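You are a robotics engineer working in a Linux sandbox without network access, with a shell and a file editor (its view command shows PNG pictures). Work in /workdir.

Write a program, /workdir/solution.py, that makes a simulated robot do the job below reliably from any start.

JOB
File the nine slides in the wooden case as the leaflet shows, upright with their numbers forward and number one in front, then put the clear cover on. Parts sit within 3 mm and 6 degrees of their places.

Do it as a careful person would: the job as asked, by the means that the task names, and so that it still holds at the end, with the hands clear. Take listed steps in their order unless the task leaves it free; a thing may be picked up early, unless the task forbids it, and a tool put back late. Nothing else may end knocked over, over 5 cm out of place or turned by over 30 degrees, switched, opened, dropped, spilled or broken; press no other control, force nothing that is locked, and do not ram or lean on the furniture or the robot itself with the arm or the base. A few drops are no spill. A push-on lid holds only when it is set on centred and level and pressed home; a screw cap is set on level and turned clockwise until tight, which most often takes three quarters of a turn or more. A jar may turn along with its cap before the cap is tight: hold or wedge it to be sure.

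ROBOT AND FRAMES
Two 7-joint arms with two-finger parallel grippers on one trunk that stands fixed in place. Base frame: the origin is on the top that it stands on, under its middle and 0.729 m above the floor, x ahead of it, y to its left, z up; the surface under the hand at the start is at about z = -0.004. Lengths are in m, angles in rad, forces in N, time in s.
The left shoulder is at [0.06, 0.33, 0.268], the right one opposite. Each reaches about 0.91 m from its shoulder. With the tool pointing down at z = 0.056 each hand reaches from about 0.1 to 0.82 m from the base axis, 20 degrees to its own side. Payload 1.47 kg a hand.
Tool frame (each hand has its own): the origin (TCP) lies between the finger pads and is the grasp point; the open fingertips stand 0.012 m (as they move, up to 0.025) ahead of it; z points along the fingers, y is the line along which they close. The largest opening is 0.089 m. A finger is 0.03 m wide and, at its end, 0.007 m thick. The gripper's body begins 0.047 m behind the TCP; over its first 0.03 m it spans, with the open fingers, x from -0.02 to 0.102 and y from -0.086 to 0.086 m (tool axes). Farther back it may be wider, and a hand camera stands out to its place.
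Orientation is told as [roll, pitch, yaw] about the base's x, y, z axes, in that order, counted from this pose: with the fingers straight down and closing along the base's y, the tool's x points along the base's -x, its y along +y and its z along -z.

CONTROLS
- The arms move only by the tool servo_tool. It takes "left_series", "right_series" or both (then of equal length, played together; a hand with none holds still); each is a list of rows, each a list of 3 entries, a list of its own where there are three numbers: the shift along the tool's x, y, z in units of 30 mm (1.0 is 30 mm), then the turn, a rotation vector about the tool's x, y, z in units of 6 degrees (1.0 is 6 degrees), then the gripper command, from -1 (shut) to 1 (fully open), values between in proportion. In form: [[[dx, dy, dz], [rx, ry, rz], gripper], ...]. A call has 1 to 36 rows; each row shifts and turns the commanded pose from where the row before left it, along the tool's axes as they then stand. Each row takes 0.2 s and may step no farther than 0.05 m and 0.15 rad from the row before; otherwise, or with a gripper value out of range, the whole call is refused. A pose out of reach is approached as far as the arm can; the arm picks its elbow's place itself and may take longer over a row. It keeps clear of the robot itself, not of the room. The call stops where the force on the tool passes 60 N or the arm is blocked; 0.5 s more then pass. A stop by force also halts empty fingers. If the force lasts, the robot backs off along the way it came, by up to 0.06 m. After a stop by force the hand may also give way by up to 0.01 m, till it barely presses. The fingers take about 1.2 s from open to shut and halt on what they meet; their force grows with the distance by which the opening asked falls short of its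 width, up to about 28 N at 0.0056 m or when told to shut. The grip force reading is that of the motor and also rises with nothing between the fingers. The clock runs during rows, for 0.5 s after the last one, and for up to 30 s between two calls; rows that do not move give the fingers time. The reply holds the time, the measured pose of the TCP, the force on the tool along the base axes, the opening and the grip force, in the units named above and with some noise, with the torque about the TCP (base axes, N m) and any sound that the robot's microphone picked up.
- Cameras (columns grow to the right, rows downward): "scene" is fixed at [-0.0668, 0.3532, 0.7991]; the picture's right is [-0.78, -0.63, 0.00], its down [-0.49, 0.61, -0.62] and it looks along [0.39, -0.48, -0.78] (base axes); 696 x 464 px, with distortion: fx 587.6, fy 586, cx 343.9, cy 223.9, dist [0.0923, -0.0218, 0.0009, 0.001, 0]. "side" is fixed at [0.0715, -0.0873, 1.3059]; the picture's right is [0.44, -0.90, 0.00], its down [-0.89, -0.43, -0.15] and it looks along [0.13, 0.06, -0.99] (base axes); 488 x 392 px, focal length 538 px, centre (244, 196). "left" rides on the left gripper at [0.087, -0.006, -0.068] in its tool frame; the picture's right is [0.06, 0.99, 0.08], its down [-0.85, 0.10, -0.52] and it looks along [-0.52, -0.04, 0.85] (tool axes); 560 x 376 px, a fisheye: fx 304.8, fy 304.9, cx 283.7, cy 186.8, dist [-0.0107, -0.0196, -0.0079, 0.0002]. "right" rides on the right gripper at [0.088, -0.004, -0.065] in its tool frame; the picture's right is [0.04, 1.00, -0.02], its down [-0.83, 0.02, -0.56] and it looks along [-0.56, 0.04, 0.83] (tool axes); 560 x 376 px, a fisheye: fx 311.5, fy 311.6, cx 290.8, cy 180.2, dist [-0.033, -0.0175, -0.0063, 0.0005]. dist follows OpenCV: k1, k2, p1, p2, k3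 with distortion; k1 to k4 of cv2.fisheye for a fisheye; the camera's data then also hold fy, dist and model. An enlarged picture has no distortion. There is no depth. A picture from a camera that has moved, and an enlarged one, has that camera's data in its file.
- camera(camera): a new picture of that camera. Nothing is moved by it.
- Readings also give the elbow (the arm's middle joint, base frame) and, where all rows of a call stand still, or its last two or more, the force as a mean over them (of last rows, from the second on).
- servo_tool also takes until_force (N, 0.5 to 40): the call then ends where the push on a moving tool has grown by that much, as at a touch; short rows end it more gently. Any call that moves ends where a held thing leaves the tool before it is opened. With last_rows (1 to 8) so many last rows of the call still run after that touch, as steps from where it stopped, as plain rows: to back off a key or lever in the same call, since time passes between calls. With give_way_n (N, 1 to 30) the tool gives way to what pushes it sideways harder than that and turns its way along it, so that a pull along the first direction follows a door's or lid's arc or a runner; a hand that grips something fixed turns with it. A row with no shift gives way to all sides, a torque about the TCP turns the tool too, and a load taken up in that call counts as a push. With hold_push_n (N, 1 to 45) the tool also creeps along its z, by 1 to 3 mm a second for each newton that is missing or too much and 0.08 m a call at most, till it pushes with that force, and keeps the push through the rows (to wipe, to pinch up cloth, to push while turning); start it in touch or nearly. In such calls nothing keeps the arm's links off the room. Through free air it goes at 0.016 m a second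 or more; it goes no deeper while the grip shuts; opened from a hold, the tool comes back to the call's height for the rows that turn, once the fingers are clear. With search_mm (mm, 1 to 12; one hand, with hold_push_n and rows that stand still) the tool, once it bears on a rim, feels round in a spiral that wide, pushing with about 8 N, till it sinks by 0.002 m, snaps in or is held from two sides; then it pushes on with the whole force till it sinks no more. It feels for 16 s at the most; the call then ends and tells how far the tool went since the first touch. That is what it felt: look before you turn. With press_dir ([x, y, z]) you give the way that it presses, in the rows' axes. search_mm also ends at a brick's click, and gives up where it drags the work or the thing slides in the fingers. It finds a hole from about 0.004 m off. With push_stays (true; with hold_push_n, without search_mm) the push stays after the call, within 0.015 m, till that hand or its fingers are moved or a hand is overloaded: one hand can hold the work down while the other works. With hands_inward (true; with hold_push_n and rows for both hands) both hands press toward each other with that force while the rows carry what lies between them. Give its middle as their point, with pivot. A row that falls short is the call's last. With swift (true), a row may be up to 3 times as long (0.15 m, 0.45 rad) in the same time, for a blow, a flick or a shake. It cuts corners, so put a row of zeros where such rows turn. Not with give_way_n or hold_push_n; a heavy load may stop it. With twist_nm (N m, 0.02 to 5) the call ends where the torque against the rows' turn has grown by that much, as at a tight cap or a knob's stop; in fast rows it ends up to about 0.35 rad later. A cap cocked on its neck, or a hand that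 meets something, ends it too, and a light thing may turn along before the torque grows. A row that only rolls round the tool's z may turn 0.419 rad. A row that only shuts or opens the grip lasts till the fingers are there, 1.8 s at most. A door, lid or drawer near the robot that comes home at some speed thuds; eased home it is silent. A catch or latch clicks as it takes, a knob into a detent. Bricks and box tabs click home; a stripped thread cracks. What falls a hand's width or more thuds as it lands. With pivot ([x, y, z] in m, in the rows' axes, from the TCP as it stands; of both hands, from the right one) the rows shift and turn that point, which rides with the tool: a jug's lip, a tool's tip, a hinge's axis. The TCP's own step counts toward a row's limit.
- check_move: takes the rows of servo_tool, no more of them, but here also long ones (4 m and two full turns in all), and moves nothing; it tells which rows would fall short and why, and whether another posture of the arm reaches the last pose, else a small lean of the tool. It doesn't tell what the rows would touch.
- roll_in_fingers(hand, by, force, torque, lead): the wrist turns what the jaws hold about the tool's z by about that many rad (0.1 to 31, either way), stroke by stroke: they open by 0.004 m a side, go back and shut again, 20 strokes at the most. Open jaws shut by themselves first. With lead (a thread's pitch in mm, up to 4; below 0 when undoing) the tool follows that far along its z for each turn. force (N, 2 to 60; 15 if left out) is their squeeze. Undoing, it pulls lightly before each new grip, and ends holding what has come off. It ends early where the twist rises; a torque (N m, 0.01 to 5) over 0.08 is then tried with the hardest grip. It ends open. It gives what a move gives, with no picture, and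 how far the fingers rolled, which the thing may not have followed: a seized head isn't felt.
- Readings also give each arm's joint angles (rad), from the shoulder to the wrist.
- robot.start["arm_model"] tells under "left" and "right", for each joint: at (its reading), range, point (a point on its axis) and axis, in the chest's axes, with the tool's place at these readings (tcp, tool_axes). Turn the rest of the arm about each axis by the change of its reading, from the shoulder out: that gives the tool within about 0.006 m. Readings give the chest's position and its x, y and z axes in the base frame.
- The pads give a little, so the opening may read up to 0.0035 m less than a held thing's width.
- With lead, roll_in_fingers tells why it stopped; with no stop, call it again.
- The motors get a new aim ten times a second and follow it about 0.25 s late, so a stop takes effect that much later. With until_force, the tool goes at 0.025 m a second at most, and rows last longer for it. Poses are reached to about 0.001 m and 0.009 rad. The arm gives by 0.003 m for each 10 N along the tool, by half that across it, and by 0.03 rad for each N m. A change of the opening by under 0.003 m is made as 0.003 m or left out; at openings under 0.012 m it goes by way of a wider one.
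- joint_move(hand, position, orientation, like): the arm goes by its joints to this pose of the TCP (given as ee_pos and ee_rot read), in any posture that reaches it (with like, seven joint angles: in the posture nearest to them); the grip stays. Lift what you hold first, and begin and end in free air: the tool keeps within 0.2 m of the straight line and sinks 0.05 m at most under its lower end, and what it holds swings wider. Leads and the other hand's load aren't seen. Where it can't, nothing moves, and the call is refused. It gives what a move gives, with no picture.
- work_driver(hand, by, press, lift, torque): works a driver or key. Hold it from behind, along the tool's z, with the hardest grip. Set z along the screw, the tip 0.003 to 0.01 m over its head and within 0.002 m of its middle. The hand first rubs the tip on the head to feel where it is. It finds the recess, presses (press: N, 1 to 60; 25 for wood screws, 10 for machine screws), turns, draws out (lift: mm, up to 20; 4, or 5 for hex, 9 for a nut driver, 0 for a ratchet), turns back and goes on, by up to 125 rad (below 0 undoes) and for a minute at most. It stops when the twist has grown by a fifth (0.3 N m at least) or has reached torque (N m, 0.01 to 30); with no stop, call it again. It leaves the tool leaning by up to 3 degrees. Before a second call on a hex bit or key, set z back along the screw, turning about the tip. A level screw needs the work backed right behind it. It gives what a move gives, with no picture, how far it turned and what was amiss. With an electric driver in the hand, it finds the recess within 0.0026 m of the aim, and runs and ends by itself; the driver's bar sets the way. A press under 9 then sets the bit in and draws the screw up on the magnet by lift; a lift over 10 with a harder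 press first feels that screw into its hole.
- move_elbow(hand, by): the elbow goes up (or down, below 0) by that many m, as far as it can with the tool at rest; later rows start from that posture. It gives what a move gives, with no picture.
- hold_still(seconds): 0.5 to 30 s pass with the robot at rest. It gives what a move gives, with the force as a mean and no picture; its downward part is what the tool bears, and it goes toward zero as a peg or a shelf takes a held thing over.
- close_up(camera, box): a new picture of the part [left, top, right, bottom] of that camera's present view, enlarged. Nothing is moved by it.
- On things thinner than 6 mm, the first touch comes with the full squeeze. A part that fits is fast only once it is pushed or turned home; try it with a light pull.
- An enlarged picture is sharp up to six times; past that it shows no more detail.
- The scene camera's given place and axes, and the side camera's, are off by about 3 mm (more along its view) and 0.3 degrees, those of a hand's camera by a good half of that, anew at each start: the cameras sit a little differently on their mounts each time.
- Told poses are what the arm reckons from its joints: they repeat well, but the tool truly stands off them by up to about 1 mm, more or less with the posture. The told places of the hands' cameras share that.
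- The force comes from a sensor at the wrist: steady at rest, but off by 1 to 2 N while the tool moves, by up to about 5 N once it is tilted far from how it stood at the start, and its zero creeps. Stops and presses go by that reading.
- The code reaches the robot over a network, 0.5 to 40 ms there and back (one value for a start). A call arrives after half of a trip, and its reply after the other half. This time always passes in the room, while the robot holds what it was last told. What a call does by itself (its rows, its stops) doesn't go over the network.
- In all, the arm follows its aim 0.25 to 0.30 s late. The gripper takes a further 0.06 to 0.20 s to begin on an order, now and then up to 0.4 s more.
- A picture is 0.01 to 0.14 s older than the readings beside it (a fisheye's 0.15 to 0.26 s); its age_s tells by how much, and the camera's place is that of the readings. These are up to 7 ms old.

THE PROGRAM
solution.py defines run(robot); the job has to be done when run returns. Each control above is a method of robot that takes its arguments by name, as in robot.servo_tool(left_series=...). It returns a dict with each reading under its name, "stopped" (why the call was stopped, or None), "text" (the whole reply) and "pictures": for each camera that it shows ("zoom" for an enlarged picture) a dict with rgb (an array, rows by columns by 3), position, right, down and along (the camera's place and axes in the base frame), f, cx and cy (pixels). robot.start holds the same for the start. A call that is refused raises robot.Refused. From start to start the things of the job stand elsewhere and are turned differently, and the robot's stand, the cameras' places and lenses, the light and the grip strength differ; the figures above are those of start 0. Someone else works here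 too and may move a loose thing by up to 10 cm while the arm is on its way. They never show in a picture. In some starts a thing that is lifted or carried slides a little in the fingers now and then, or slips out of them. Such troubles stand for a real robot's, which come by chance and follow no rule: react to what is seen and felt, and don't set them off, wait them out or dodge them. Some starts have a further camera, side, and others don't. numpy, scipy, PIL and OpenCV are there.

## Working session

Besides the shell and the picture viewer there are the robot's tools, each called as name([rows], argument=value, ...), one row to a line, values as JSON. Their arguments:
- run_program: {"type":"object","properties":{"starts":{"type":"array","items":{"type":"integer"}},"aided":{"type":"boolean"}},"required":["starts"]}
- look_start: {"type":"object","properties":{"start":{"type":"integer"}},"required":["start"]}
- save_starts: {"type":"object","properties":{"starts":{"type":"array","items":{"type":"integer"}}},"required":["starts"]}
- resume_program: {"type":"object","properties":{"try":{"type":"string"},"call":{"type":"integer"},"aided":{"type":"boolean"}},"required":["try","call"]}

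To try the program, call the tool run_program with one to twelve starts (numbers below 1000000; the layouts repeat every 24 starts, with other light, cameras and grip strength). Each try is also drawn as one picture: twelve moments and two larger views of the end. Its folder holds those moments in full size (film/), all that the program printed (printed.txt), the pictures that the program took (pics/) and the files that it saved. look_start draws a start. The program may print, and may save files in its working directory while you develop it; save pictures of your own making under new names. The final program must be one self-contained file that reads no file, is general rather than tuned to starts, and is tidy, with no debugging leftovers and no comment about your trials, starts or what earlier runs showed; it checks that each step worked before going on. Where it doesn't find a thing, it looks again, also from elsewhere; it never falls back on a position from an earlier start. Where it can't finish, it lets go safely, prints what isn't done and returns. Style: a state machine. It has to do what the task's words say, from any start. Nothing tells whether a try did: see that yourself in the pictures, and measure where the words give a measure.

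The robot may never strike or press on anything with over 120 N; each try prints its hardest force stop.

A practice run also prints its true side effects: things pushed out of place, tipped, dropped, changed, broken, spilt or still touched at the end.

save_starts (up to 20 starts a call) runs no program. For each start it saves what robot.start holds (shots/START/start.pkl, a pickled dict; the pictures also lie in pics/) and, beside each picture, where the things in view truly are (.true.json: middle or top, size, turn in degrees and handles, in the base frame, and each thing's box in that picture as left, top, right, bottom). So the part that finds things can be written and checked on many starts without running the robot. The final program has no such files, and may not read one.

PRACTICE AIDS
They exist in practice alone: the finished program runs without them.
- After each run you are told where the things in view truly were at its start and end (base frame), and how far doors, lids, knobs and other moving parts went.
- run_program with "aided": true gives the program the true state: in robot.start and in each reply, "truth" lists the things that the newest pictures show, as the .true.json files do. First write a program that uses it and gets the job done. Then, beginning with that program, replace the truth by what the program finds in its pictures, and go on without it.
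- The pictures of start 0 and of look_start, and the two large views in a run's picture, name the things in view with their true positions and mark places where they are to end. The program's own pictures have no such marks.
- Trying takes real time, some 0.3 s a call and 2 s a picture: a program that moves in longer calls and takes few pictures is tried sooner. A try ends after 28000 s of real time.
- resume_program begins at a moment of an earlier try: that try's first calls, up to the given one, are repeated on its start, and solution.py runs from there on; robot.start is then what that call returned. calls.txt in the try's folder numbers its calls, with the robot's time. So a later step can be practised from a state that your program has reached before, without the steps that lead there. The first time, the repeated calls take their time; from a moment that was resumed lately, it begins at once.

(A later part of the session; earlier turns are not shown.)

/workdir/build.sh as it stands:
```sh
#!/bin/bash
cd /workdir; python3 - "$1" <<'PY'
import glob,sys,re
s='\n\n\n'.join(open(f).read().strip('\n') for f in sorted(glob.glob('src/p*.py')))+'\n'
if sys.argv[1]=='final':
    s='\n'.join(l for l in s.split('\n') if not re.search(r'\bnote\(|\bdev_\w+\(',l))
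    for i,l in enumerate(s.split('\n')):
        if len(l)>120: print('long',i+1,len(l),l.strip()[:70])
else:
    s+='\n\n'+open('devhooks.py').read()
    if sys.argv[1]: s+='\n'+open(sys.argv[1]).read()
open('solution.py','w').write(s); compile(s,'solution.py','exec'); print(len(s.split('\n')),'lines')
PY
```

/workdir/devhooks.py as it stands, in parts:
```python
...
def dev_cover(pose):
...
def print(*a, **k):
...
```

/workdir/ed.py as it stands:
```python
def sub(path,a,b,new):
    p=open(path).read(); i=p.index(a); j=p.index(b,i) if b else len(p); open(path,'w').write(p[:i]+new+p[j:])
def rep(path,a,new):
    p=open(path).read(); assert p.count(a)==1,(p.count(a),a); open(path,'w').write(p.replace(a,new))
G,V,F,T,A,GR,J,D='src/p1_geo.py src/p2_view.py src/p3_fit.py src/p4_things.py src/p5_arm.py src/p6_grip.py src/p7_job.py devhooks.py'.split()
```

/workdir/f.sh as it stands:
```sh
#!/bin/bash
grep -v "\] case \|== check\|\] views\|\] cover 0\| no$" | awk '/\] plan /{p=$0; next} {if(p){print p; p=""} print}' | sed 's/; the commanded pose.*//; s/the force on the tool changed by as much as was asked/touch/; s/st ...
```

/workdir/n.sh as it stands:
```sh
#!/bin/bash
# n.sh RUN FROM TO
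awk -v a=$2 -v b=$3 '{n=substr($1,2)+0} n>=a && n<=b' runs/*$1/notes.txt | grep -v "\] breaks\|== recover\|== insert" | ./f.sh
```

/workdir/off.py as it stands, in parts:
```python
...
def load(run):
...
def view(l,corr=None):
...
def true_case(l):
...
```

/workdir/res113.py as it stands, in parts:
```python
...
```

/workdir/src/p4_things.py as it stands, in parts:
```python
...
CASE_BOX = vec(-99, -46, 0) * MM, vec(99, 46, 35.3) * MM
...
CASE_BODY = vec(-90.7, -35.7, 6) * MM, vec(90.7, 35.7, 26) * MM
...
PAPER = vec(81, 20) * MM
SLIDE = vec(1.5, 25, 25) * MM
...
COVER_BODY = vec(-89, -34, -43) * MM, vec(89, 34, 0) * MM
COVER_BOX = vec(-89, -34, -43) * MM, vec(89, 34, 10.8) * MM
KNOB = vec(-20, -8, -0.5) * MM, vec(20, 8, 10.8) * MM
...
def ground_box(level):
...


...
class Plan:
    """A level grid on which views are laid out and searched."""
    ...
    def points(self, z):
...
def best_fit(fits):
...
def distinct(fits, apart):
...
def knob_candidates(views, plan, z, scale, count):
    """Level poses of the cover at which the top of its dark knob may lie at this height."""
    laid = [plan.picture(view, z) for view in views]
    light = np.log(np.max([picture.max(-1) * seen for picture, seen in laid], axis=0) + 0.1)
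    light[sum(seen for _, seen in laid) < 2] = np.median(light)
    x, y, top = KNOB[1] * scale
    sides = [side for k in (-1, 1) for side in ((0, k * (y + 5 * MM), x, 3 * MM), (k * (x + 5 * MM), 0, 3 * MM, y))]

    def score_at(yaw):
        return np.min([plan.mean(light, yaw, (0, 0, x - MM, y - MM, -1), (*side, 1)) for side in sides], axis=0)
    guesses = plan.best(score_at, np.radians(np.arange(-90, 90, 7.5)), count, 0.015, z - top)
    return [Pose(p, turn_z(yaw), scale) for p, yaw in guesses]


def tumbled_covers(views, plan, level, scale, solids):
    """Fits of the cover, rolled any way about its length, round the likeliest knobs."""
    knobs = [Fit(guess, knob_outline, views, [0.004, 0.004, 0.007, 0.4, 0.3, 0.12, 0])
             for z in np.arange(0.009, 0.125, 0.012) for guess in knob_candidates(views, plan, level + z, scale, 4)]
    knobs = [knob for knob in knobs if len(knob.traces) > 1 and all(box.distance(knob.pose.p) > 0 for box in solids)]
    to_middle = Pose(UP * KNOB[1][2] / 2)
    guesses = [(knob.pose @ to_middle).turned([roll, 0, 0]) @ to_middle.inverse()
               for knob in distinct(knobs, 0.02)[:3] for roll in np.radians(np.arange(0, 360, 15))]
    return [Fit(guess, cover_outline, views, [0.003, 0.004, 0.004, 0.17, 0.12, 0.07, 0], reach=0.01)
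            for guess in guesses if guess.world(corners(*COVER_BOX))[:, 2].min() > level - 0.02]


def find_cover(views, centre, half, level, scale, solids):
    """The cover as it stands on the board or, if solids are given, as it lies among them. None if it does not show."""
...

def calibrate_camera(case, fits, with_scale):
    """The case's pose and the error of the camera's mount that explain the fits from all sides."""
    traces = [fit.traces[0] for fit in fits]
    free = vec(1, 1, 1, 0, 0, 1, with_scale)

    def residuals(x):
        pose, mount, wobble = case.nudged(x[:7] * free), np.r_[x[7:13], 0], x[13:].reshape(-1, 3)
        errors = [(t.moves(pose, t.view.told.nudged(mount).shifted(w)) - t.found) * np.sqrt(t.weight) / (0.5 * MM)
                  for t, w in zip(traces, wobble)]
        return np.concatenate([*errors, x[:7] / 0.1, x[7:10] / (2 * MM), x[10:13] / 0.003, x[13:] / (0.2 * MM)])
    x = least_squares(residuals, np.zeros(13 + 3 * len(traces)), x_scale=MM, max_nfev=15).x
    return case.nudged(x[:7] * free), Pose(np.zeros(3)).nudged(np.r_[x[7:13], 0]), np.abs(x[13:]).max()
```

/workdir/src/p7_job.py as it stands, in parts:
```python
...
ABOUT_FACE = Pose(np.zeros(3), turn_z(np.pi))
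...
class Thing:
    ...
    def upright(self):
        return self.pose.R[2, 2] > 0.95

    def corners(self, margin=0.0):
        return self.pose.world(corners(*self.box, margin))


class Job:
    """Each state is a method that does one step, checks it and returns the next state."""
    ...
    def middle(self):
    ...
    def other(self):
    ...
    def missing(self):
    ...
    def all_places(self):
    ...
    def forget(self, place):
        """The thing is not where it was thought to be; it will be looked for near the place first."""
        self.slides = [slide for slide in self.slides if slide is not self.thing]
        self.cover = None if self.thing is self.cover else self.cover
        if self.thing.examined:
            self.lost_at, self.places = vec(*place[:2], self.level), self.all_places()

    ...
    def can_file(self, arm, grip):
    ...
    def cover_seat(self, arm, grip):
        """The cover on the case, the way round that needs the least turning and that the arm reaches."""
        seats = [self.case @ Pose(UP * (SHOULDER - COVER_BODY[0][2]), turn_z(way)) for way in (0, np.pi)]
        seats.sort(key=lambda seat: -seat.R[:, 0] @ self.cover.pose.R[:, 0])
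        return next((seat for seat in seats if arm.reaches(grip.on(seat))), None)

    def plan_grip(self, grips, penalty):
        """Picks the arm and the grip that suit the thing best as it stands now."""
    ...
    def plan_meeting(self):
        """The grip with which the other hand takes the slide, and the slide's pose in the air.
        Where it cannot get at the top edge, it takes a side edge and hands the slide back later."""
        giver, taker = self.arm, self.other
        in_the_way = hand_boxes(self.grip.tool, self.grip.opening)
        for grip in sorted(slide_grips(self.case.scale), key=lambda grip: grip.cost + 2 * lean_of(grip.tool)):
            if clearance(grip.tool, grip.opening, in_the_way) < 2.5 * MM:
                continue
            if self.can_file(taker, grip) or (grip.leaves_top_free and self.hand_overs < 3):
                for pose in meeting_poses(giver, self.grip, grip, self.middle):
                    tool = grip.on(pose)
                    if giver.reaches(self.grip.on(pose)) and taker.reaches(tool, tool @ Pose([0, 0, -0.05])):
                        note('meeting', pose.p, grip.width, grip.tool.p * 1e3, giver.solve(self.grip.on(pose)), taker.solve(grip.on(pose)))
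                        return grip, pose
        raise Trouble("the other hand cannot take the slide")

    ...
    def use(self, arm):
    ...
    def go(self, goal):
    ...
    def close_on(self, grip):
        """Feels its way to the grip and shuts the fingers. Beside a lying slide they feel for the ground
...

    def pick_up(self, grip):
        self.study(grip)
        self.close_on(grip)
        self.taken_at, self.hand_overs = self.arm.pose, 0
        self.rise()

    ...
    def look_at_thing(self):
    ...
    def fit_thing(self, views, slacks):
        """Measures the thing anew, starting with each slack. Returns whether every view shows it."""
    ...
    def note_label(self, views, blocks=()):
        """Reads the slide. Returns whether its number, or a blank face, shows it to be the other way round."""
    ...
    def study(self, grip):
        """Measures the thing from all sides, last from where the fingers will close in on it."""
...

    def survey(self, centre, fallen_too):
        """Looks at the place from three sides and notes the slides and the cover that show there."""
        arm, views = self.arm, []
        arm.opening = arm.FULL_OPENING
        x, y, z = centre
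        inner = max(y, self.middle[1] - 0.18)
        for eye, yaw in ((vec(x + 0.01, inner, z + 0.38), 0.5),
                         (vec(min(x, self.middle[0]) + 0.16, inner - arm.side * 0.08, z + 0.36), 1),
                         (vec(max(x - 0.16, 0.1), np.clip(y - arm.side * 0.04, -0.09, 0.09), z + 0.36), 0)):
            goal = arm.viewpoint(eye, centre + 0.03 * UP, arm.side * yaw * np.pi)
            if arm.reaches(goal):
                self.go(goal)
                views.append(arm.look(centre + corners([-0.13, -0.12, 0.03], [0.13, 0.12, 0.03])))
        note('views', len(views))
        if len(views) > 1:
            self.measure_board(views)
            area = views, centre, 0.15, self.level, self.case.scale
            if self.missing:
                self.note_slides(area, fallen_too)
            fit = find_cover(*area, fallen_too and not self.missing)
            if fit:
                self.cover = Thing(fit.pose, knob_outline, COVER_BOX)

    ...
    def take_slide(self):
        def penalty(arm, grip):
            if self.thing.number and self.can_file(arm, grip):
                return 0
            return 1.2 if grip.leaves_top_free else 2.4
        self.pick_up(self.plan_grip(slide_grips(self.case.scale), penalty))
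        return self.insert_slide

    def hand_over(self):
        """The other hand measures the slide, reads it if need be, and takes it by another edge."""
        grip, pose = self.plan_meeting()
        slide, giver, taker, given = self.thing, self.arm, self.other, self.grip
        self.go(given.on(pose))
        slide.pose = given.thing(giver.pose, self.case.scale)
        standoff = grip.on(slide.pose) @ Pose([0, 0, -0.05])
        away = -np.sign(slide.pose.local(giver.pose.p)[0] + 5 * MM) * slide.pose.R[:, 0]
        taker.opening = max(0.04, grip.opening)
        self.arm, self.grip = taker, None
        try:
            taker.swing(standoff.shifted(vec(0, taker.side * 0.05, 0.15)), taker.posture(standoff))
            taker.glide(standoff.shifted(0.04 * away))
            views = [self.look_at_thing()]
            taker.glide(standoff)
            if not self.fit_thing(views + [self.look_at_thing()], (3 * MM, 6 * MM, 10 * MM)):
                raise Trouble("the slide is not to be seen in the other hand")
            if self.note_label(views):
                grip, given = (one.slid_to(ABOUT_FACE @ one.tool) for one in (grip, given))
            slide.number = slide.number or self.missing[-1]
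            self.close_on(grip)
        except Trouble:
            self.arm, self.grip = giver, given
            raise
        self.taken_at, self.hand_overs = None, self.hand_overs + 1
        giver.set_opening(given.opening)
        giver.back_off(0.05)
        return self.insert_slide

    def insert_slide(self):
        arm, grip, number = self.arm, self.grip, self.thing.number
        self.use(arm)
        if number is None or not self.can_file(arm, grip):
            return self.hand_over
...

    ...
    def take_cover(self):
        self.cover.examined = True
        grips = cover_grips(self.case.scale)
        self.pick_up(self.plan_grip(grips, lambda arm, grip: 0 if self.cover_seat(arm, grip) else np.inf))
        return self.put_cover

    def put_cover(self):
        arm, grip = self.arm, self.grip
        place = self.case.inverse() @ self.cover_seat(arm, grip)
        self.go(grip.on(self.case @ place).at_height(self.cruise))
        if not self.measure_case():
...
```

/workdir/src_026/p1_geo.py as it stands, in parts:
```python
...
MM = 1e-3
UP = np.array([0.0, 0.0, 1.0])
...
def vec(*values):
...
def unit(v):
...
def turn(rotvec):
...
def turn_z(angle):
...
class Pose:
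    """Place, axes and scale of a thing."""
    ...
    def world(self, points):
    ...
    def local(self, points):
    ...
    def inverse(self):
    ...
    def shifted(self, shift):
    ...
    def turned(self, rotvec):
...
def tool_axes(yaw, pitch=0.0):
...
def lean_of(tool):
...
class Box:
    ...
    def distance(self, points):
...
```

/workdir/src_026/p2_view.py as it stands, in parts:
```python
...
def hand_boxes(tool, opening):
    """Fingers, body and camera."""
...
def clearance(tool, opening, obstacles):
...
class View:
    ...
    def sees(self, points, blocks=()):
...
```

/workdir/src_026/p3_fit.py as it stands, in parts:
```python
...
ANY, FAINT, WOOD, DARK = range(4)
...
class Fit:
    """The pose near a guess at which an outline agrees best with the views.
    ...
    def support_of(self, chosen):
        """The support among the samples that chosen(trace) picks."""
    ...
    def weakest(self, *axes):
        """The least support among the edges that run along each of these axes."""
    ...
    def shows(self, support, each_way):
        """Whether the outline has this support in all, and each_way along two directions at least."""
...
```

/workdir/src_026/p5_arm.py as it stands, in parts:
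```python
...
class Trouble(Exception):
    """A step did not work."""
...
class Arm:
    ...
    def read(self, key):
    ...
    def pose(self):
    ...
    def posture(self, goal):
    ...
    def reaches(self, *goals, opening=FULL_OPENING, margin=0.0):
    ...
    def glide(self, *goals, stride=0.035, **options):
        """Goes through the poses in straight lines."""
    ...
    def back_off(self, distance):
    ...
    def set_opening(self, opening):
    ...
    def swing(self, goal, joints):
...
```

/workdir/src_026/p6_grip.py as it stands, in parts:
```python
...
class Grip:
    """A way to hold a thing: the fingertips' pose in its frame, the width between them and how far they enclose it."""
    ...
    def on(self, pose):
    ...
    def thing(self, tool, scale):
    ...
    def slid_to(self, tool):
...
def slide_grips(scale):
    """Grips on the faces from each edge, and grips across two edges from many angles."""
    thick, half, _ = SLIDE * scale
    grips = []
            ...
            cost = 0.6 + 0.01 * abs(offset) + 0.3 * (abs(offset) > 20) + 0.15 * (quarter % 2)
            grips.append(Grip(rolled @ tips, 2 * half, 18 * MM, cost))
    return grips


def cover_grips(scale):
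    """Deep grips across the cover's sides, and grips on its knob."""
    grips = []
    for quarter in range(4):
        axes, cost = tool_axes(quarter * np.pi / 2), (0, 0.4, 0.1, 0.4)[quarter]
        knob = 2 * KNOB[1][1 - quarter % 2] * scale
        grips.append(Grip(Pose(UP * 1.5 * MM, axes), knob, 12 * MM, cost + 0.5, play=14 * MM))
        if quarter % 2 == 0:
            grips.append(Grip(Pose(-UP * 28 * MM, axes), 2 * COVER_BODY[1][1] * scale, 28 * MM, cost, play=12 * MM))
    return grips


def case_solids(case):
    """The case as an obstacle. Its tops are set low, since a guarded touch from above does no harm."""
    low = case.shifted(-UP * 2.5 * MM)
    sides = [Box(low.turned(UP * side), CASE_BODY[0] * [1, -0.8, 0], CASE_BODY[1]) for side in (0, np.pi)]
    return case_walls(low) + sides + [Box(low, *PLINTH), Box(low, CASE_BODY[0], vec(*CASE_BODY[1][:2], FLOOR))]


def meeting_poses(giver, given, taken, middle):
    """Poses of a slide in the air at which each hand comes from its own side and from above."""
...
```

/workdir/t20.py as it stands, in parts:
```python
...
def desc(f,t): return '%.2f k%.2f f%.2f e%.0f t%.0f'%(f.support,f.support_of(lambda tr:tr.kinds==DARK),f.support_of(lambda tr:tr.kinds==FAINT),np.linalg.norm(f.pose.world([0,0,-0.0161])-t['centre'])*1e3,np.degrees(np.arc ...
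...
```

View /workdir/v/c.png

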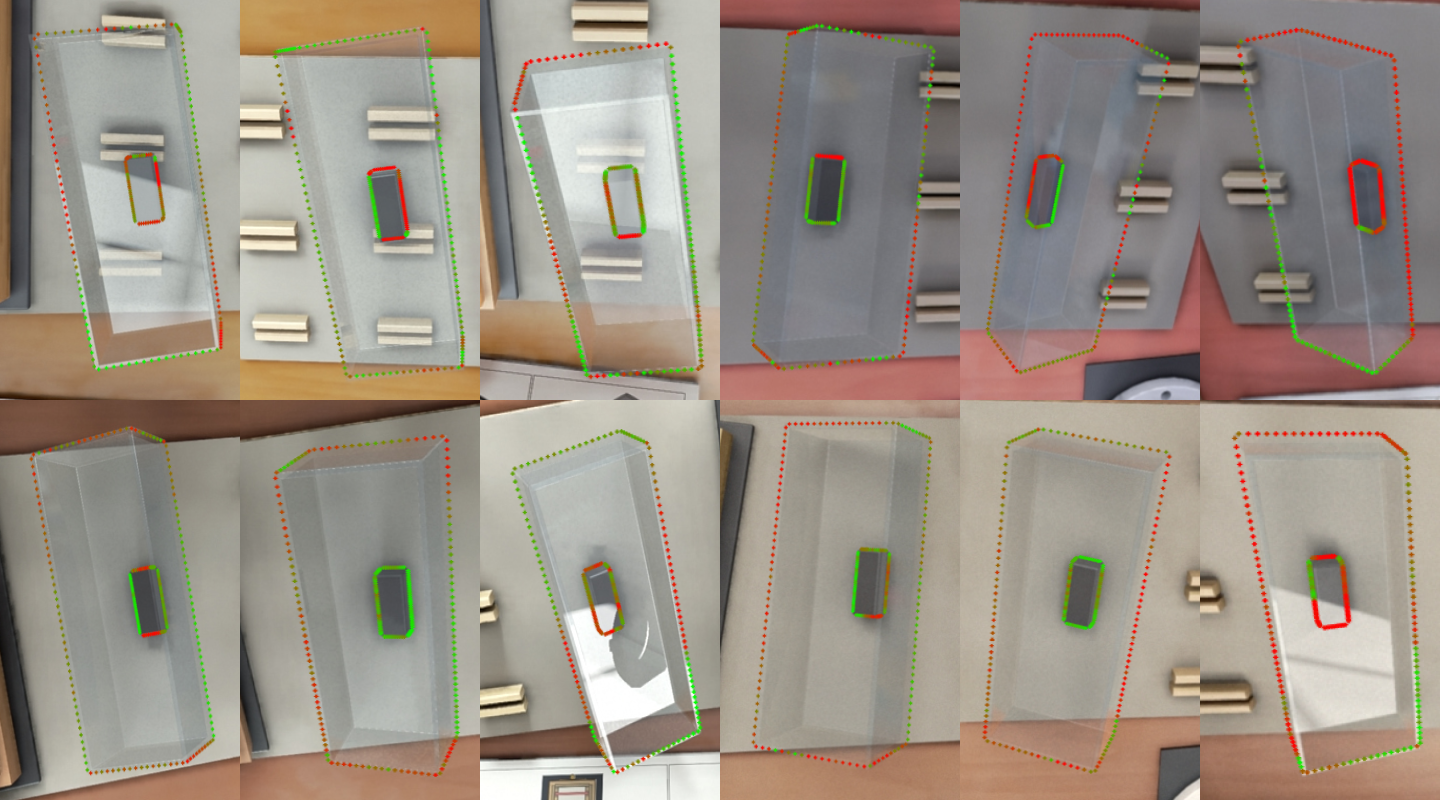

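```bash
cd /workdir && sed -n '/^def best_fit/,/^def case_candidates/p;/^def solid_ones/,/^def knob_c/p' src/p4_things.py && python3 - <<'E'
from ed import *
rep(T,'light[sum(seen for _, seen in laid) < 2]','light[sum(seen for _, seen in laid) < min(2, len(views))]')
E
cat > t21.py <<'E'
__name__='x'
exec(open('t20.py').read())
for name,ls,c,case,t in C:
    case=Pose(*case); views=[view(l) for l in ls]; plan=Plan(c,(0.15,0.15),1.5*MM); t0=time.time()
    solids=[Box(case,CASE_BODY[0],[*CASE_BODY[1][:2],0.058]),ground_box(case.p[2]-0.008)]
    M=Pose(UP*KNOB[1][2]/2); fits=[]
    for v in views:
        for i,g in enumerate(knob_candidates([v],plan,case.p[2]+0.014,case.scale,3)):
            if Box(case,*CASE_BOX).distance(g.p)<0.01: continue
            for roll in (155,170,190,205):
                f=Fit((g@M).turned([np.radians(roll),0,0])@M.inverse(),cover_outline,views,[0.004,0.004,0.004,0.12,0.08,0.1,0],reach=0.012); f.i=i
                pts=Box(f.pose,*COVER_BODY).points(0.02)
                if all(b.distance(pts).min()>-4*MM for b in solids) and len(f.traces)>1: fits.append(f)
    fits.sort(key=lambda f:-f.support)
    good=[f for f in fits if np.linalg.norm(f.pose.world([0,0,-0.0161])-t['centre'])<0.005]; bad=[f for f in fits if f not in good]
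    d=lambda f: desc(f,t)+' i%d s%.1f w%.2f'%(f.i,f.seen,sorted(f.weakest(a) for a in range(3))[1])
    print(name,'d%.0f'%(np.abs(c-t['centre'])[:2].max()*1e3),'T',t['tilt'],'| good',good and d(good[0]),'| bad',bad and d(bad[0]),'%.0fs'%(time.time()-t0))
E
python3 t21.py
```

```text
def best_fit(fits):
    return max(fits, key=lambda fit: fit.support, default=None)


def distinct(fits, apart):
    kept = []
    for fit in sorted(fits, key=lambda fit: -fit.support):
        if all(np.linalg.norm(fit.pose.p - other.pose.p) > apart for other in kept):
            kept.append(fit)
    return kept


def case_candidates(view, centre, half, scale):
def solid_ones(fits, solids):
    """The fitted slides that cut neither into the solids nor into a slide that fits better."""
    kept, solids = [], list(solids)
    for fit in distinct(fits, 8 * MM):
        sheet = Box(fit.pose, -SLIDE * [0, 0.9, 0.9], SLIDE * [0, 0.9, 0.9]).points(1 * MM)
        if all(solid.distance(sheet).min() > -1 * MM for solid in solids):
            kept.append(fit)
            solids.append(slide_box(fit.pose))
    return kept


def knob_candidates(views, plan, z, scale, count):
013_start1/567 d81 T 170 | good [] | bad [] 0s
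013_start1/580 d49 T 170 | good 0.46 k0.51 f0.43 e2 t177 i2 s1.0 w0.46 | bad 0.34 k0.40 f0.30 e6 t163 i2 s1.0 w0.34 1s
013_start1/595 d271 T 170 | good [] | bad 0.22 k0.43 f0.09 e329 t147 i1 s1.0 w0.16 1s
013_start1/610 d111 T 170 | good [] | bad [] 0s
013_start1/623 d189 T 170 | good [] | bad 0.30 k0.46 f0.11 e83 t159 i2 s0.7 w0.19 2s
018_start35506 d4 T 0 | good [] | bad 0.27 k0.20 f0.36 e189 t167 i1 s0.5 w0.25 1s
019_start10884 d114 T 155 | good [] | bad 0.14 k0.08 f0.19 e123 t164 i2 s0.6 w0.14 1s
019_start10901 d314 T 155 | good [] | bad [] 0s
019_start10916 d13 T 155 | good [] | bad 0.10 k0.04 f0.17 e184 t156 i0 s0.7 w0.10 1s
019_start10931 d154 T 155 | good [] | bad [] 0s
019_start10944 d454 T 155 | good [] | bad 0.19 k0.27 f0.11 e352 t154 i2 s0.8 w0.02 2s
019_start25933 d75 T 155 | good [] | bad 0.42 k0.49 f0.31 e149 t178 i1 s0.5 w0.21 1s
019_start25948 d285 T 155 | good [] | bad 0.24 k0.26 f0.20 e434 t155 i0 s0.6 w0.03 1s
019_start25971 d135 T 155 | good [] | bad [] 0s
019_start25984 d285 T 155 | good [] | bad 0.26 k0.34 f0.14 e431 t170 i0 s0.6 w0.03 1s
019_start25999 d35 T 155 | good [] | bad 0.17 k0.19 f0.16 e139 t173 i2 s0.8 w0.20 1s
019_start47774 d18 T 0 | good [] | bad 0.16 k0.15 f0.17 e13 t153 i0 s1.0 w0.11 1s
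022_start10814 d36 T 0 | good 0.22 k0.20 f0.24 e3 t172 i0 s1.0 w0.21 | bad 0.23 k0.34 f0.15 e10 t162 i0 s1.0 w0.14 1s
022_start21799 d2 T 4 | good 0.24 k0.22 f0.25 e3 t172 i0 s1.0 w0.24 | bad 0.25 k0.31 f0.21 e9 t171 i0 s1.0 w0.27 1s
022_start32752 d12 T 3 | good [] | bad 0.34 k0.31 f0.38 e171 t148 i0 s0.7 w0.24 1s
022_start33879 d16 T 0 | good 0.24 k0.22 f0.24 e5 t166 i1 s1.0 w0.18 | bad 0.24 k0.24 f0.24 e6 t166 i1 s1.0 w0.24 1s
025_start1/1138 d13 T 4 | good [] | bad 0.30 k0.30 f0.31 e161 t162 i0 s0.7 w0.17 1s
026_start15970 d7 T 4 | good [] | bad 0.21 k0.22 f0.19 e181 t169 i2 s0.7 w0.14 1s
026_start4/871 d102 T 155 | good [] | bad [] 0s
026_start4/888 d282 T 155 | good [] | bad 0.27 k0.22 f0.35 e451 t148 i0 s0.5 w0.12 1s
026_start4/903 d38 T 155 | good 0.40 k0.51 f0.34 e0 t155 i2 s1.0 w0.40 | bad 0.24 k0.37 f0.16 e18 t155 i2 s1.0 w0.22 2s
026_start4/918 d122 T 155 | good 0.46 k0.49 f0.43 e1 t155 i1 s0.8 w0.46 | bad 0.32 k0.35 f0.28 e9 t178 i1 s0.8 w0.27 1s
026_start4/931 d422 T 155 | good [] | bad 0.28 k0.45 f0.11 e326 t165 i2 s0.8 w0.16 2s
026_start9/690 d4 T 0 | good 0.24 k0.17 f0.28 e5 t174 i1 s1.0 w0.23 | bad 0.24 k0.25 f0.23 e5 t168 i1 s1.0 w0.20 1s
```

```bash
cd /workdir && python3 - <<'E'
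from ed import *
rep('t21.py','''enumerate(knob_candidates([v],plan,case.p[2]+0.014,case.scale,3)):
            if Box(case,*CASE_BOX).distance(g.p)<0.01: continue''','''enumerate([g for g in knob_candidates([v],plan,case.p[2]+0.014,case.scale,40) if Box(case,*CASE_BOX).distance(g.p)>0.015 and all(w.sees(g.p[None])[0] for w in views)][:4]):''')
rep('t21.py',"    print(name,","    if t['tilt']>100 or bad and bad[0].support>0.3: print(name,")
E
python3 t21.py
```

```text
013_start1/567 d81 T 170 | good 0.42 k0.54 f0.34 e2 t173 i1 s1.0 w0.33 | bad 0.32 k0.44 f0.24 e8 t158 i1 s1.0 w0.30 3s
013_start1/580 d49 T 170 | good 0.46 k0.51 f0.43 e2 t177 i1 s1.0 w0.46 | bad 0.34 k0.40 f0.30 e6 t163 i1 s1.0 w0.34 3s
013_start1/595 d271 T 170 | good [] | bad 0.26 k0.42 f0.15 e330 t162 i3 s1.0 w0.16 3s
013_start1/610 d111 T 170 | good 0.43 k0.53 f0.35 e2 t174 i0 s0.9 w0.34 | bad 0.42 k0.50 f0.36 e5 t167 i0 s0.9 w0.35 3s
013_start1/623 d189 T 170 | good [] | bad 0.30 k0.46 f0.11 e83 t159 i2 s0.7 w0.19 2s
019_start10884 d114 T 155 | good 0.29 k0.29 f0.28 e1 t154 i1 s0.9 w0.29 | bad 0.19 k0.28 f0.13 e11 t173 i1 s1.0 w0.18 2s
019_start10901 d314 T 155 | good [] | bad 0.23 k0.39 f0.12 e332 t157 i0 s1.0 w0.11 3s
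019_start10916 d13 T 155 | good 0.39 k0.40 f0.38 e1 t155 i3 s1.0 w0.39 | bad 0.24 k0.26 f0.21 e178 t175 i0 s0.6 w0.21 2s
019_start10931 d154 T 155 | good 0.22 k0.21 f0.23 e1 t148 i2 s0.6 w0.19 | bad 0.17 k0.23 f0.12 e8 t169 i2 s0.6 w0.16 2s
019_start10944 d454 T 155 | good [] | bad 0.22 k0.30 f0.15 e336 t173 i3 s0.7 w0.06 2s
019_start25933 d75 T 155 | good 0.41 k0.44 f0.40 e1 t156 i0 s1.0 w0.39 | bad 0.43 k0.54 f0.27 e159 t150 i0 s0.5 w0.19 2s
019_start25948 d285 T 155 | good [] | bad 0.24 k0.26 f0.20 e434 t155 i0 s0.6 w0.03 2s
019_start25971 d135 T 155 | good 0.28 k0.11 f0.43 e2 t167 i0 s0.7 w0.29 | bad 0.29 k0.24 f0.33 e9 t175 i0 s0.6 w0.27 2s
019_start25984 d285 T 155 | good [] | bad 0.26 k0.34 f0.14 e431 t170 i0 s0.6 w0.03 2s
019_start25999 d35 T 155 | good 0.52 k0.59 f0.46 e1 t155 i0 s1.0 w0.45 | bad 0.29 k0.48 f0.16 e17 t156 i1 s1.0 w0.24 3s
019_start47774 d18 T 0 | good [] | bad 0.30 k0.31 f0.29 e165 t163 i2 s0.6 w0.11 2s
022_start32752 d12 T 3 | good [] | bad 0.34 k0.31 f0.38 e171 t148 i0 s0.7 w0.24 2s
022_start33879 d16 T 0 | good 0.24 k0.22 f0.24 e5 t166 i0 s1.0 w0.18 | bad 0.31 k0.44 f0.20 e141 t169 i2 s0.9 w0.28 3s
025_start1/1138 d13 T 4 | good 0.30 k0.18 f0.38 e3 t170 i0 s1.0 w0.25 | bad 0.32 k0.28 f0.36 e156 t171 i1 s0.8 w0.26 3s
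026_start15970 d7 T 4 | good 0.29 k0.14 f0.38 e2 t170 i0 s1.0 w0.23 | bad 0.35 k0.37 f0.31 e157 t163 i1 s0.6 w0.14 2s
026_start4/871 d102 T 155 | good 0.43 k0.43 f0.42 e0 t155 i0 s1.0 w0.43 | bad 0.35 k0.43 f0.26 e248 t148 i2 s0.6 w0.32 2s
026_start4/888 d282 T 155 | good [] | bad 0.29 k0.41 f0.20 e252 t163 i1 s1.0 w0.25 3s
026_start4/903 d38 T 155 | good 0.40 k0.51 f0.34 e0 t155 i2 s1.0 w0.40 | bad 0.25 k0.37 f0.17 e17 t155 i3 s1.0 w0.23 3s
026_start4/918 d122 T 155 | good 0.46 k0.49 f0.43 e1 t155 i0 s0.8 w0.46 | bad 0.32 k0.35 f0.28 e9 t178 i0 s0.8 w0.27 2s
026_start4/931 d422 T 155 | good [] | bad 0.30 k0.46 f0.13 e334 t149 i3 s0.8 w0.21 2s
```

```bash
cd /workdir && python3 - <<'E'
from ed import *
sub(T,'def tumbled_covers(','def calibrate_camera','''def rolled_cover(pose, degrees):
    """The cover rolled about the length of its knob."""
    to_middle = Pose(UP * KNOB[1][2] / 2)
    return (pose @ to_middle).turned([np.radians(degrees), 0, 0]) @ to_middle.inverse()


def has_plain_knob(fit):
    return len(fit.traces) > 1 and fit.support > 0.35 and fit.support_of(lambda trace: trace.kinds == DARK) > 0.6


def find_standing_cover(views, centre, half, level, scale):
    plan, height = Plan(centre, (half, half), 1.5 * MM), np.ptp(COVER_BOX, axis=0)[2] * scale
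    fits = [Fit(guess, cover_outline, views, [0.004, 0.003, 0.005, 0, 0, 0.12, 0])
            for guess in knob_candidates(views, plan, level + height, scale, 5)]
    return best_fit(filter(has_plain_knob, fits))


def find_fallen_cover(views, centre, half, level, scale, case):
    """The cover as it leans on something, lies on its side or, with its knob dim beneath it, on its back."""
    plan, full_case = Plan(centre, (half, half), 1.5 * MM), Box(case, -vec(*PAPER, 0), vec(*PAPER, 2 * SLIDE[2]))
    knobs = [Fit(guess, knob_outline, views, [0.004, 0.004, 0.007, 0.4, 0.3, 0.12, 0])
             for z in np.arange(0.033, 0.125, 0.012) for guess in knob_candidates(views, plan, level + z, scale, 4)
             if full_case.distance(guess.p) > 5 * MM]
    guesses = [rolled_cover(knob.pose, roll) for knob in distinct(knobs, 0.02)[:3] for roll in range(-105, 106, 15)]
    fits = [Fit(guess, cover_outline, views, [0.003, 0.004, 0.004, 0.17, 0.12, 0.07, 0], reach=0.01)
            for guess in guesses]
    fits = [fit for fit in fits if has_plain_knob(fit)]
    for view in views:
        knobs = [guess for guess in knob_candidates([view], plan, level + 0.014, scale, 40)
                 if Box(case, *CASE_BOX).distance(guess.p) > 0.015 and all(one.sees(guess.p) for one in views)]
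        upturned = [Fit(rolled_cover(knob, roll), cover_outline, views, [0.004, 0.004, 0.004, 0.12, 0.08, 0.1, 0],
                        reach=0.012) for knob in knobs[:5] for roll in (155, 170, 190, 205)]
        fits += [fit for fit in upturned if fit.seen > 0.8 and fit.shows(0.33, 0.29)]
    solids = full_case, ground_box(level - 0.012)
    for fit in distinct(fits, 0.02): note('cover', fit.support, fit.support_of(lambda trace: trace.kinds == DARK), fit.seen, dev_cover(fit.pose))
    return best_fit(fit for fit in fits if fit.seen > 0.5 and all(
        solid.distance(fit.pose.world(corners(*COVER_BODY))).min() > 0 for solid in solids))


''')
rep(J,'''            fit = find_cover(*area, fallen_too and not self.missing)
''','''            fit = find_standing_cover(*area)
            if fallen_too and not (fit or self.missing):
                fit = find_fallen_cover(*area, self.case)
''')
rep(J,"vec(*place[:2], self.level), self.all_places()","vec(*place[:2], self.level), self.places[:8] + self.all_places()")
rep(J,'''        return self.pose.R[2, 2] > 0.95
''','''        return self.pose.R[2, 2] > 0.95

    @property
    def upturned(self):
        return self.pose.R[2, 2] < -0.5
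''')
# grips
sub(GR,'def cover_grips','def case_solids','''def cover_grips(scale):
    """Grips on the cover's knob, across its sides from above and from below, and from either side."""
    (_, _, rim), (_, half, _) = np.multiply(COVER_BODY, scale)
    grips = []
    for quarter in range(4):
        axes, cost = tool_axes(quarter * np.pi / 2), (0, 0.4, 0.1, 0.4)[quarter]
        knob = 2 * KNOB[1][1 - quarter % 2] * scale
        grips.append(Grip(Pose(UP * 1.5 * MM, axes), knob, 12 * MM, cost + 0.5, play=14 * MM))
        if quarter % 2:
            continue
        grips.append(Grip(Pose(-UP * 28 * MM, axes), 2 * half, 28 * MM, cost, play=12 * MM))
        for x, roll in itertools.product((-42 * MM, 42 * MM), (1, 2, 3)):
            deep, wide = (half, -rim) if roll % 2 else (-rim / 2, 2 * half)
            tips = Pose([x, 0, rim / 2], turn([roll * np.pi / 2, 0, 0])) @ Pose(UP * (deep - 20 * MM), axes)
            grips.append(Grip(tips, wide, 20 * MM, 1.5, play=16 * MM))
    return grips


''')
rep(GR,'''    """Grips on the faces from each edge, and grips across two edges from many angles."""''','''    """Grips on the faces from each edge, and grips across two edges or two corners from many angles."""''')
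rep(GR,'''            grips.append(Grip(rolled @ tips, 2 * half, 18 * MM, cost))
''','''            grips.append(Grip(rolled @ tips, 2 * half, 18 * MM, cost))
        for angle, offset in itertools.product((-75, 75, -90, 90), (0, -8, 8)):
            axes = turn([0, np.radians(angle), 0]) @ tool_axes(camera)
            tips = rolled.turned([np.pi / 4, 0, 0]) @ Pose(UP * offset * MM + axes[:, 2] * MM, axes)
            grips.append(Grip(tips, np.sqrt(8) * half - MM, 18 * MM, 1.4 + 0.02 * abs(offset)))
''')
sub(GR,'def meeting_poses',None,'''def meeting_poses(giver, given, taken, middle, head_on_too):
    """Poses of a thing in the air at which each hand comes from its own side: from above, or level and head on."""
    a, b = given.tool.R[:, 2], taken.tool.R[:, 2]
    across, ways = unit(b - a) * giver.side, [(-unit(a + b), height) for height in (0.13, 0.2)]
    if a @ b < -0.9:
        ways = [(side * given.tool.R[:, 1], 0.22) for side in (1, -1) if head_on_too]
    for (up, height), x, yaw, roll in itertools.product(ways, (0.33, 0.38), (0, 0.4, -0.4), (0, 0.25, -0.25)):
        axes = turn_z(yaw) @ turn([roll, 0, 0]) @ np.array([np.cross(across, up), across, up])
        yield Pose([x, np.clip(middle[1], -0.05, 0.1), middle[2] + height], axes)
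''')
rep(J,'''        """The grip with which the other hand takes the slide, and the slide's pose in the air.
        Where it cannot get at the top edge, it takes a side edge and hands the slide back later."""
        giver, taker = self.arm, self.other
        in_the_way = hand_boxes(self.grip.tool, self.grip.opening)
        for grip in sorted(slide_grips(self.case.scale), key=lambda grip: grip.cost + 2 * lean_of(grip.tool)):
            if clearance(grip.tool, grip.opening, in_the_way) < 2.5 * MM:
                continue
            if self.can_file(taker, grip) or (grip.leaves_top_free and self.hand_overs < 3):
                for pose in meeting_poses(giver, self.grip, grip, self.middle):
''','''        """The grip with which the other hand takes the thing, and the thing's pose in the air.
        Where it cannot get at the top, it takes a side and hands the thing back later."""
        giver, taker, is_cover = self.arm, self.other, self.thing is self.cover
        grips, can_place = (cover_grips, self.cover_seat) if is_cover else (slide_grips, self.can_file)
        in_the_way = hand_boxes(self.grip.tool, self.grip.opening)
        for grip in sorted(grips(self.case.scale), key=lambda grip: grip.cost + 2 * lean_of(grip.tool)):
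            if clearance(grip.tool, grip.opening, in_the_way) < 2.5 * MM:
                continue
            if can_place(taker, grip) or (grip.leaves_top_free and self.hand_overs < 3):
                for pose in meeting_poses(giver, self.grip, grip, self.middle, head_on_too=is_cover):
''')
rep(J,"the other hand cannot take the slide","the other hand cannot take it")
rep(J,"for seat in seats if arm.reaches(grip.on(seat))), None)","for seat in seats if lean_of(grip.tool) < 0.6 and arm.reaches(grip.on(seat))), None)")
rep(J,'''    def pick_up(self, grip):
        self.study(grip)
''','''    def pick_up(self, grip):
        if not (self.thing is self.cover and self.thing.upturned):
            self.study(grip)
        self.go(self.standoff(grip))
''')
sub(J,'    def hand_over(self):','    def insert_slide','''    def hand_over(self):
        """The other hand takes the thing from another side. A slide it first measures, and reads if need be."""
        grip, pose = self.plan_meeting()
        giver, taker, given = self.arm, self.other, self.grip
        self.go(given.on(pose))
        self.thing.pose = given.thing(giver.pose, self.case.scale)
        standoff = grip.on(self.thing.pose) @ Pose([0, 0, -0.05])
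        taker.opening = max(0.04, grip.opening)
        self.arm, self.grip = taker, None
        try:
            taker.swing(standoff.shifted(vec(0, taker.side * 0.05, 0.15)), taker.posture(standoff))
            if self.thing is self.cover:
                taker.glide(standoff @ Pose([0, 0, -0.02]))
            elif self.study_held_slide(standoff):
                grip, given = (one.slid_to(ABOUT_FACE @ one.tool) for one in (grip, given))
            self.close_on(grip)
        except Trouble:
            self.arm, self.grip = giver, given
            raise
        self.taken_at, self.hand_overs = None, self.hand_overs + 1
        giver.set_opening(given.opening)
        giver.back_off(0.05)
        self.use(taker)
        return self.choose

''')
rep(J,'''    def survey(self, centre, fallen_too):''','''    def study_held_slide(self, standoff):
        """Measures and reads the slide in the other hand. Returns whether it proves to be the other way round."""
        slide = self.thing
        away = -np.sign(slide.pose.local(self.other.pose.p)[0] + 5 * MM) * slide.pose.R[:, 0]
        self.arm.glide(standoff.shifted(0.04 * away))
        views = [self.look_at_thing()]
        self.arm.glide(standoff)
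        if not self.fit_thing(views + [self.look_at_thing()], (3 * MM, 6 * MM, 10 * MM)):
            raise Trouble("the slide is not to be seen in the other hand")
        other_way = self.note_label(views)
        slide.number = slide.number or self.missing[-1]
        return other_way

    def survey(self, centre, fallen_too):''')
rep(J,'''        self.cover.examined = True
        grips = cover_grips(self.case.scale)
        self.pick_up(self.plan_grip(grips, lambda arm, grip: 0 if self.cover_seat(arm, grip) else np.inf))
        return self.put_cover

    def put_cover(self):
        arm, grip = self.arm, self.grip
        place = self.case.inverse() @ self.cover_seat(arm, grip)
''','''        """An upturned cover hides its knob from close by, so it is taken as the survey showed it."""
        self.cover.examined = True
        grip = self.plan_grip(cover_grips(self.case.scale), lambda arm, grip: 0 if self.cover_seat(arm, grip) else 5)
        if self.cover.upturned:
            self.go(self.standoff(grip))
        else:
            self.study(grip)
        self.pick_up(grip)
        return self.put_cover

    def put_cover(self):
        arm, grip = self.arm, self.grip
        if not self.cover_seat(arm, grip):
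            return self.hand_over
        place = self.case.inverse() @ self.cover_seat(arm, grip)
''')
rep(J,'''        if not (self.thing is self.cover and self.thing.upturned):
            self.study(grip)
        self.go(self.standoff(grip))
''','')
rep(J,'''        self.pick_up(self.plan_grip(slide_grips(self.case.scale), penalty))
''','''        grip = self.plan_grip(slide_grips(self.case.scale), penalty)
        self.study(grip)
        self.pick_up(grip)
''')
E
cat > t21.py <<'E'
__name__='x'
exec(open('t20.py').read())
note=lambda *a:None; dev_cover=note
for name,ls,c,case,t in C:
    case=Pose(*case); views=[view(l) for l in ls]; t0=time.time(); area=views,c,0.15,case.p[2],case.scale
    f=find_standing_cover(*area) or find_fallen_cover(*area,case)
    print(name[9:],'d%.0f'%(np.abs(c-t['centre'])[:2].max()*1e3),'T',t['tilt'],f and desc(f,t),end=' | ')
E
python3 t21.py; ./build.sh res113.py
```

```text
1/567 d81 T 170 0.42 k0.54 f0.34 e2 t173 | 1/580 d49 T 170 0.46 k0.51 f0.43 e2 t177 | 1/595 d271 T 170 None | 1/610 d111 T 170 0.43 k0.53 f0.35 e2 t174 | 1/623 d189 T 170 None | 35506 d4 T 0 0.49 k0.70 f0.36 e1 t0 | 10884 d114 T 155 None | 10901 d314 T 155 None | 10916 d13 T 155 0.39 k0.40 f0.38 e1 t155 | 10931 d154 T 155 None | 10944 d454 T 155 None | 25933 d75 T 155 0.41 k0.44 f0.40 e1 t156 | 25948 d285 T 155 None | 25971 d135 T 155 None | 25984 d285 T 155 None | 25999 d35 T 155 0.52 k0.59 f0.46 e1 t155 | 47774 d18 T 0 0.68 k0.91 f0.51 e1 t0 | 10814 d36 T 0 0.53 k0.69 f0.42 e1 t0 | 21799 d2 T 4 0.67 k0.80 f0.59 e1 t5 | 32752 d12 T 3 0.72 k0.78 f0.68 e1 t3 | 33879 d16 T 0 0.67 k0.86 f0.53 e1 t0 | 1/1138 d13 T 4 0.54 k0.83 f0.34 e2 t0 | 15970 d7 T 4 0.49 k0.68 f0.38 e1 t0 | 4/871 d102 T 155 0.43 k0.43 f0.42 e0 t155 | 4/888 d282 T 155 None | 4/903 d38 T 155 0.40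 k0.51 f0.34 e0 t155 | 4/918 d122 T 155 0.46 k0.49 f0.43 e1 t155 | 4/931 d422 T 155 None | 9/690 d4 T 0 0.54 k0.82 f0.35 e1 t0 | 2009 lines
```

resume_program(try="runs/027_start113", call=365, aided=true)

```text
start 113: the program ran to its end; ended at 949 s after 265 calls; force stops 0; side effects: none; picture: runs/029_start113/film.png
truly, at the start (base frame, m): wooden slide case middle [0.263, -0.012, 0.014], turned -88.0 degrees; red lecture slide middle [0.191, 0.167, 0.02], turned -88.0 degrees; yellow lecture slide middle [0.351, -0.212, 0.02], turned -79.0 degrees; blue lecture slide middle [0.27, -0.227, 0.02], turned -88.0 degrees; white lecture slide middle [0.273, 0.07, 0.02], turned -85.0 degrees; green lecture slide middle [0.193, 0.086, 0.02], turned 92.0 degrees; orange lecture slide middle [0.273, 0.161, 0.02], turned 99.0 degrees; black lecture slide middle [0.313, 0.086, 0.02], turned -82.0 degrees; pink lecture slide middle [0.301, 0.163, 0.02], turned -102.0 degrees; teal lecture slide middle [0.215, -0.216, 0.02], turned 104.0 degrees; clear slide cover middle [0.276, -0.121, 0.022], turned -87.0 degrees; lecture slide leaflet middle [0.52, -0.047, 0.123], turned -91.0 degrees; disc player play key middle [0.569, 0.234, 0.031], slid to -0.0 (shut 0.0, open 0.002); pocket diary middle [0.368, 0.306, -0.002], turned -89.0 degrees; slide sorting board middle [0.264, -0.036, -0.001], turned -88.0 degrees; folded glasses middle [0.614, 0.355, 0.051], turned -58.0 degrees
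truly, at the end (base frame, m): wooden slide case middle [0.263, -0.012, 0.014], turned -88.0 degrees; red lecture slide middle [0.191, 0.167, 0.02], turned -88.0 degrees; yellow lecture slide middle [0.35, -0.213, 0.02], turned -79.0 degrees; blue lecture slide middle [0.229, -0.014, 0.031], turned -88.0 degrees; white lecture slide middle [0.246, -0.012, 0.031], turned -88.0 degrees; green lecture slide middle [0.263, -0.013, 0.031], turned -88.0 degrees; orange lecture slide middle [0.28, -0.011, 0.031], turned -88.0 degrees; black lecture slide middle [0.297, -0.012, 0.031], turned -88.0 degrees; pink lecture slide middle [0.315, -0.011, 0.031], turned -88.0 degrees; teal lecture slide middle [0.331, -0.011, 0.031], turned -88.0 degrees; clear slide cover middle [0.276, -0.122, 0.022], turned -87.0 degrees; slide sorting board middle [0.263, -0.036, -0.001], turned -88.0 degrees; lecture slide leaflet middle [0.52, -0.047, 0.123], turned -91.0 degrees; radio aerial tip middle [0.748, 0.403, 0.405], slid to 0.0 (shut 0.0, open 0.17); pocket diary middle [0.368, 0.306, -0.002], turned -89.0 degrees; radio aerial middle [0.704, 0.503, 0.23], turned to -0.0 degrees (shut 0.0, open 115.0)
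truly, parts that move: disc player play key slides from 0 (shut) to 2 (open) mm: -0 at the start, -0 to -0 on the way, -0 at the end; radio aerial tip slides from 0 (shut) to 170 (open) mm: 0 at the start, 0 to 0 on the way, 0 at the end; radio aerial turns from 0 (shut) to 115 (open) degrees: -0 at the start, -0 to -0 on the way, -0 at the end; radio tuning dial turns from 0 (shut) to 280 (open) degrees: 35 at the start, 35 to 35 on the way, 35 at the end
take_slide: stopped in row 5 (right hand): the held thing left the tool
EXC RuntimeError('too many calls')
filed [9, 8, 4, 7, 6, 5] covered False calls 265
```

```bash
cd /workdir && cat > mkres.py <<'E'
# mkres.py RUN CALL FILED LOSTX LOSTY LIMIT [extra]
exec(open('off.py').read())
run,n=sys.argv[1],int(sys.argv[2]); L=[l for l in load(run) if l['n']<=n+20]
corr={l['hand']:(l['corr'][0].tolist(),l['corr'][1].tolist()) for l in L if l['corr']}
c=true_case(L[-1])
open('res.py','w').write(f'''DEV_LIMIT = {sys.argv[6]}
_jinit = Job.__init__
def _res_init(self, robot):
    _jinit(self, robot)
    self.case, self.filed = Pose({c.p.tolist()}, {c.R.tolist()}, {c.scale}), {[int(k) for k in sys.argv[3] if k!='0']}
    for arm in self.arms:
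        arm.correction, self.levels[arm] = Pose(*{corr}[arm.name]), self.level
    self.arm = min(self.arms, key=lambda arm: arm.pose.p[2])
    self.lost_at, self.places = vec({sys.argv[4]}, {sys.argv[5]}, self.level), self.all_places()
Job.__init__ = _res_init
'''+(open(sys.argv[7]).read() if len(sys.argv)>7 else ''))
import os; os.system('./build.sh res.py')
E
./n.sh 029_start113 89 130 | cut -c1-150 | head -14; python3 mkres.py 026_start4 871 987654321 0.29 -0.1 200
```

```text
[89] board 0.568 0.577 err(-0.4 1.1 0.4 | -0.1) err(-1.2 -1.4 0.4 | -0.2)
[89] slide 0.788 0.779 seen 0.926 orange(-1.0 0.5 1.3 | 179.7) OK
[89] slide 0.717 0.686 seen 0.99 black(-0.6 0.1 0.3 | -3.3) tilt 92/90 OK
[89] slide 0.667 0.652 seen 0.95 green(-0.6 0.1 2.3 | 180.0) OK
[89] == read_slide t=687 left
[89] plan left 1.702 room 1.556 -7.303 w 0.048 [-21.89 8. -0. ] lean 0.034 yaw 0.309
[92] fit [0.83] 0.797 seen 1.0 black(0.2 1.0 -0.7 | -29.5) tilt 91/90
[95] fit [0.8, 0.75] 0.71 seen 1.0 black(-0.1 0.6 0.5 | 129.1) tilt 91/90
[95] == take_slide t=704 left
[95] plan left 2.865 room 2.1 -7.892 w 0.048 [21.89 -8. 0. ] lean 0.029 yaw 0.306
[104] fit [0.75, 0.75, 0.75] 0.673 seen 1.0 black(-0.1 0.4 0.6 | 126.4) tilt 91/90
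[107] at grip [-0.01 0.35 1.87] [-0.9 0.6 3.6] -1.836
[108] eased [0.07 0.47 1.27] [ 0. -0.1 0.3]
[109] shut 0.048 [-0.6 0.5 2.7]
2002 lines
```

resume_program(try="runs/026_start4", call=871, aided=true)

```text
start 4: the program ran to its end; ended at 1619 s after 205 calls; force stops 0; side effects: ink pad tipped; ink pad on the floor; phone was pushed out of place; ink pad was pushed out of place; picture: runs/030_start4/film.png
truly, at the start (base frame, m): wooden slide case middle [0.291, -0.085, 0.021], turned -101.0 degrees; red lecture slide middle [0.374, 0.116, 0.028], turned -94.0 degrees; yellow lecture slide middle [0.229, 0.043, 0.028], turned 86.0 degrees; blue lecture slide middle [0.251, 0.126, 0.028], turned 70.0 degrees; white lecture slide middle [0.367, 0.032, 0.028], turned 86.0 degrees; green lecture slide middle [0.298, 0.038, 0.028], turned -94.0 degrees; orange lecture slide middle [0.304, 0.121, 0.028], turned 86.0 degrees; black lecture slide middle [0.357, -0.293, 0.028], turned 92.0 degrees; pink lecture slide middle [0.254, -0.301, 0.028], turned 83.0 degrees; teal lecture slide middle [0.191, -0.303, 0.028], turned 94.0 degrees; clear slide cover middle [0.29, -0.2, 0.03], turned 92.0 degrees; blue folder middle [0.553, -0.508, 0.259], turned -93.0 degrees; stack of papers middle [0.554, -0.505, 0.245], turned -94.0 degrees; black folder middle [0.555, -0.503, 0.232], turned -94.0 degrees; stack of papers middle [0.554, -0.505, 0.219], turned -95.0 degrees; black folder middle [0.554, -0.504, 0.206], turned -94.0 degrees
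truly, at the end (base frame, m): 
truly, parts that move: radio aerial tip slides from 0 (shut) to 170 (open) mm: 0 at the start, 0 to 0 on the way, 0 at the end; radio aerial turns from 0 (shut) to 115 (open) degrees: -0 at the start, -0 to -0 on the way, -0 at the end; radio tuning dial turns from 0 (shut) to 280 (open) degrees: 35 at the start, 35 to 35 on the way, 35 at the end; radio volume dial turns from 0 (shut) to 240 (open) degrees: 0 at the start, 0 to 0 on the way, 0 at the end
hand_over: the fingers did not get hold of it
hand_over: stopped in row 1 (right hand): the held thing left the tool
find_case: the case is not to be seen
take_cover: stopped in row 6 (left hand): the held thing left the tool
EXC RuntimeError('too many calls')
filed [9, 8, 7, 6, 5, 4, 3, 2, 1] covered False calls 205
```

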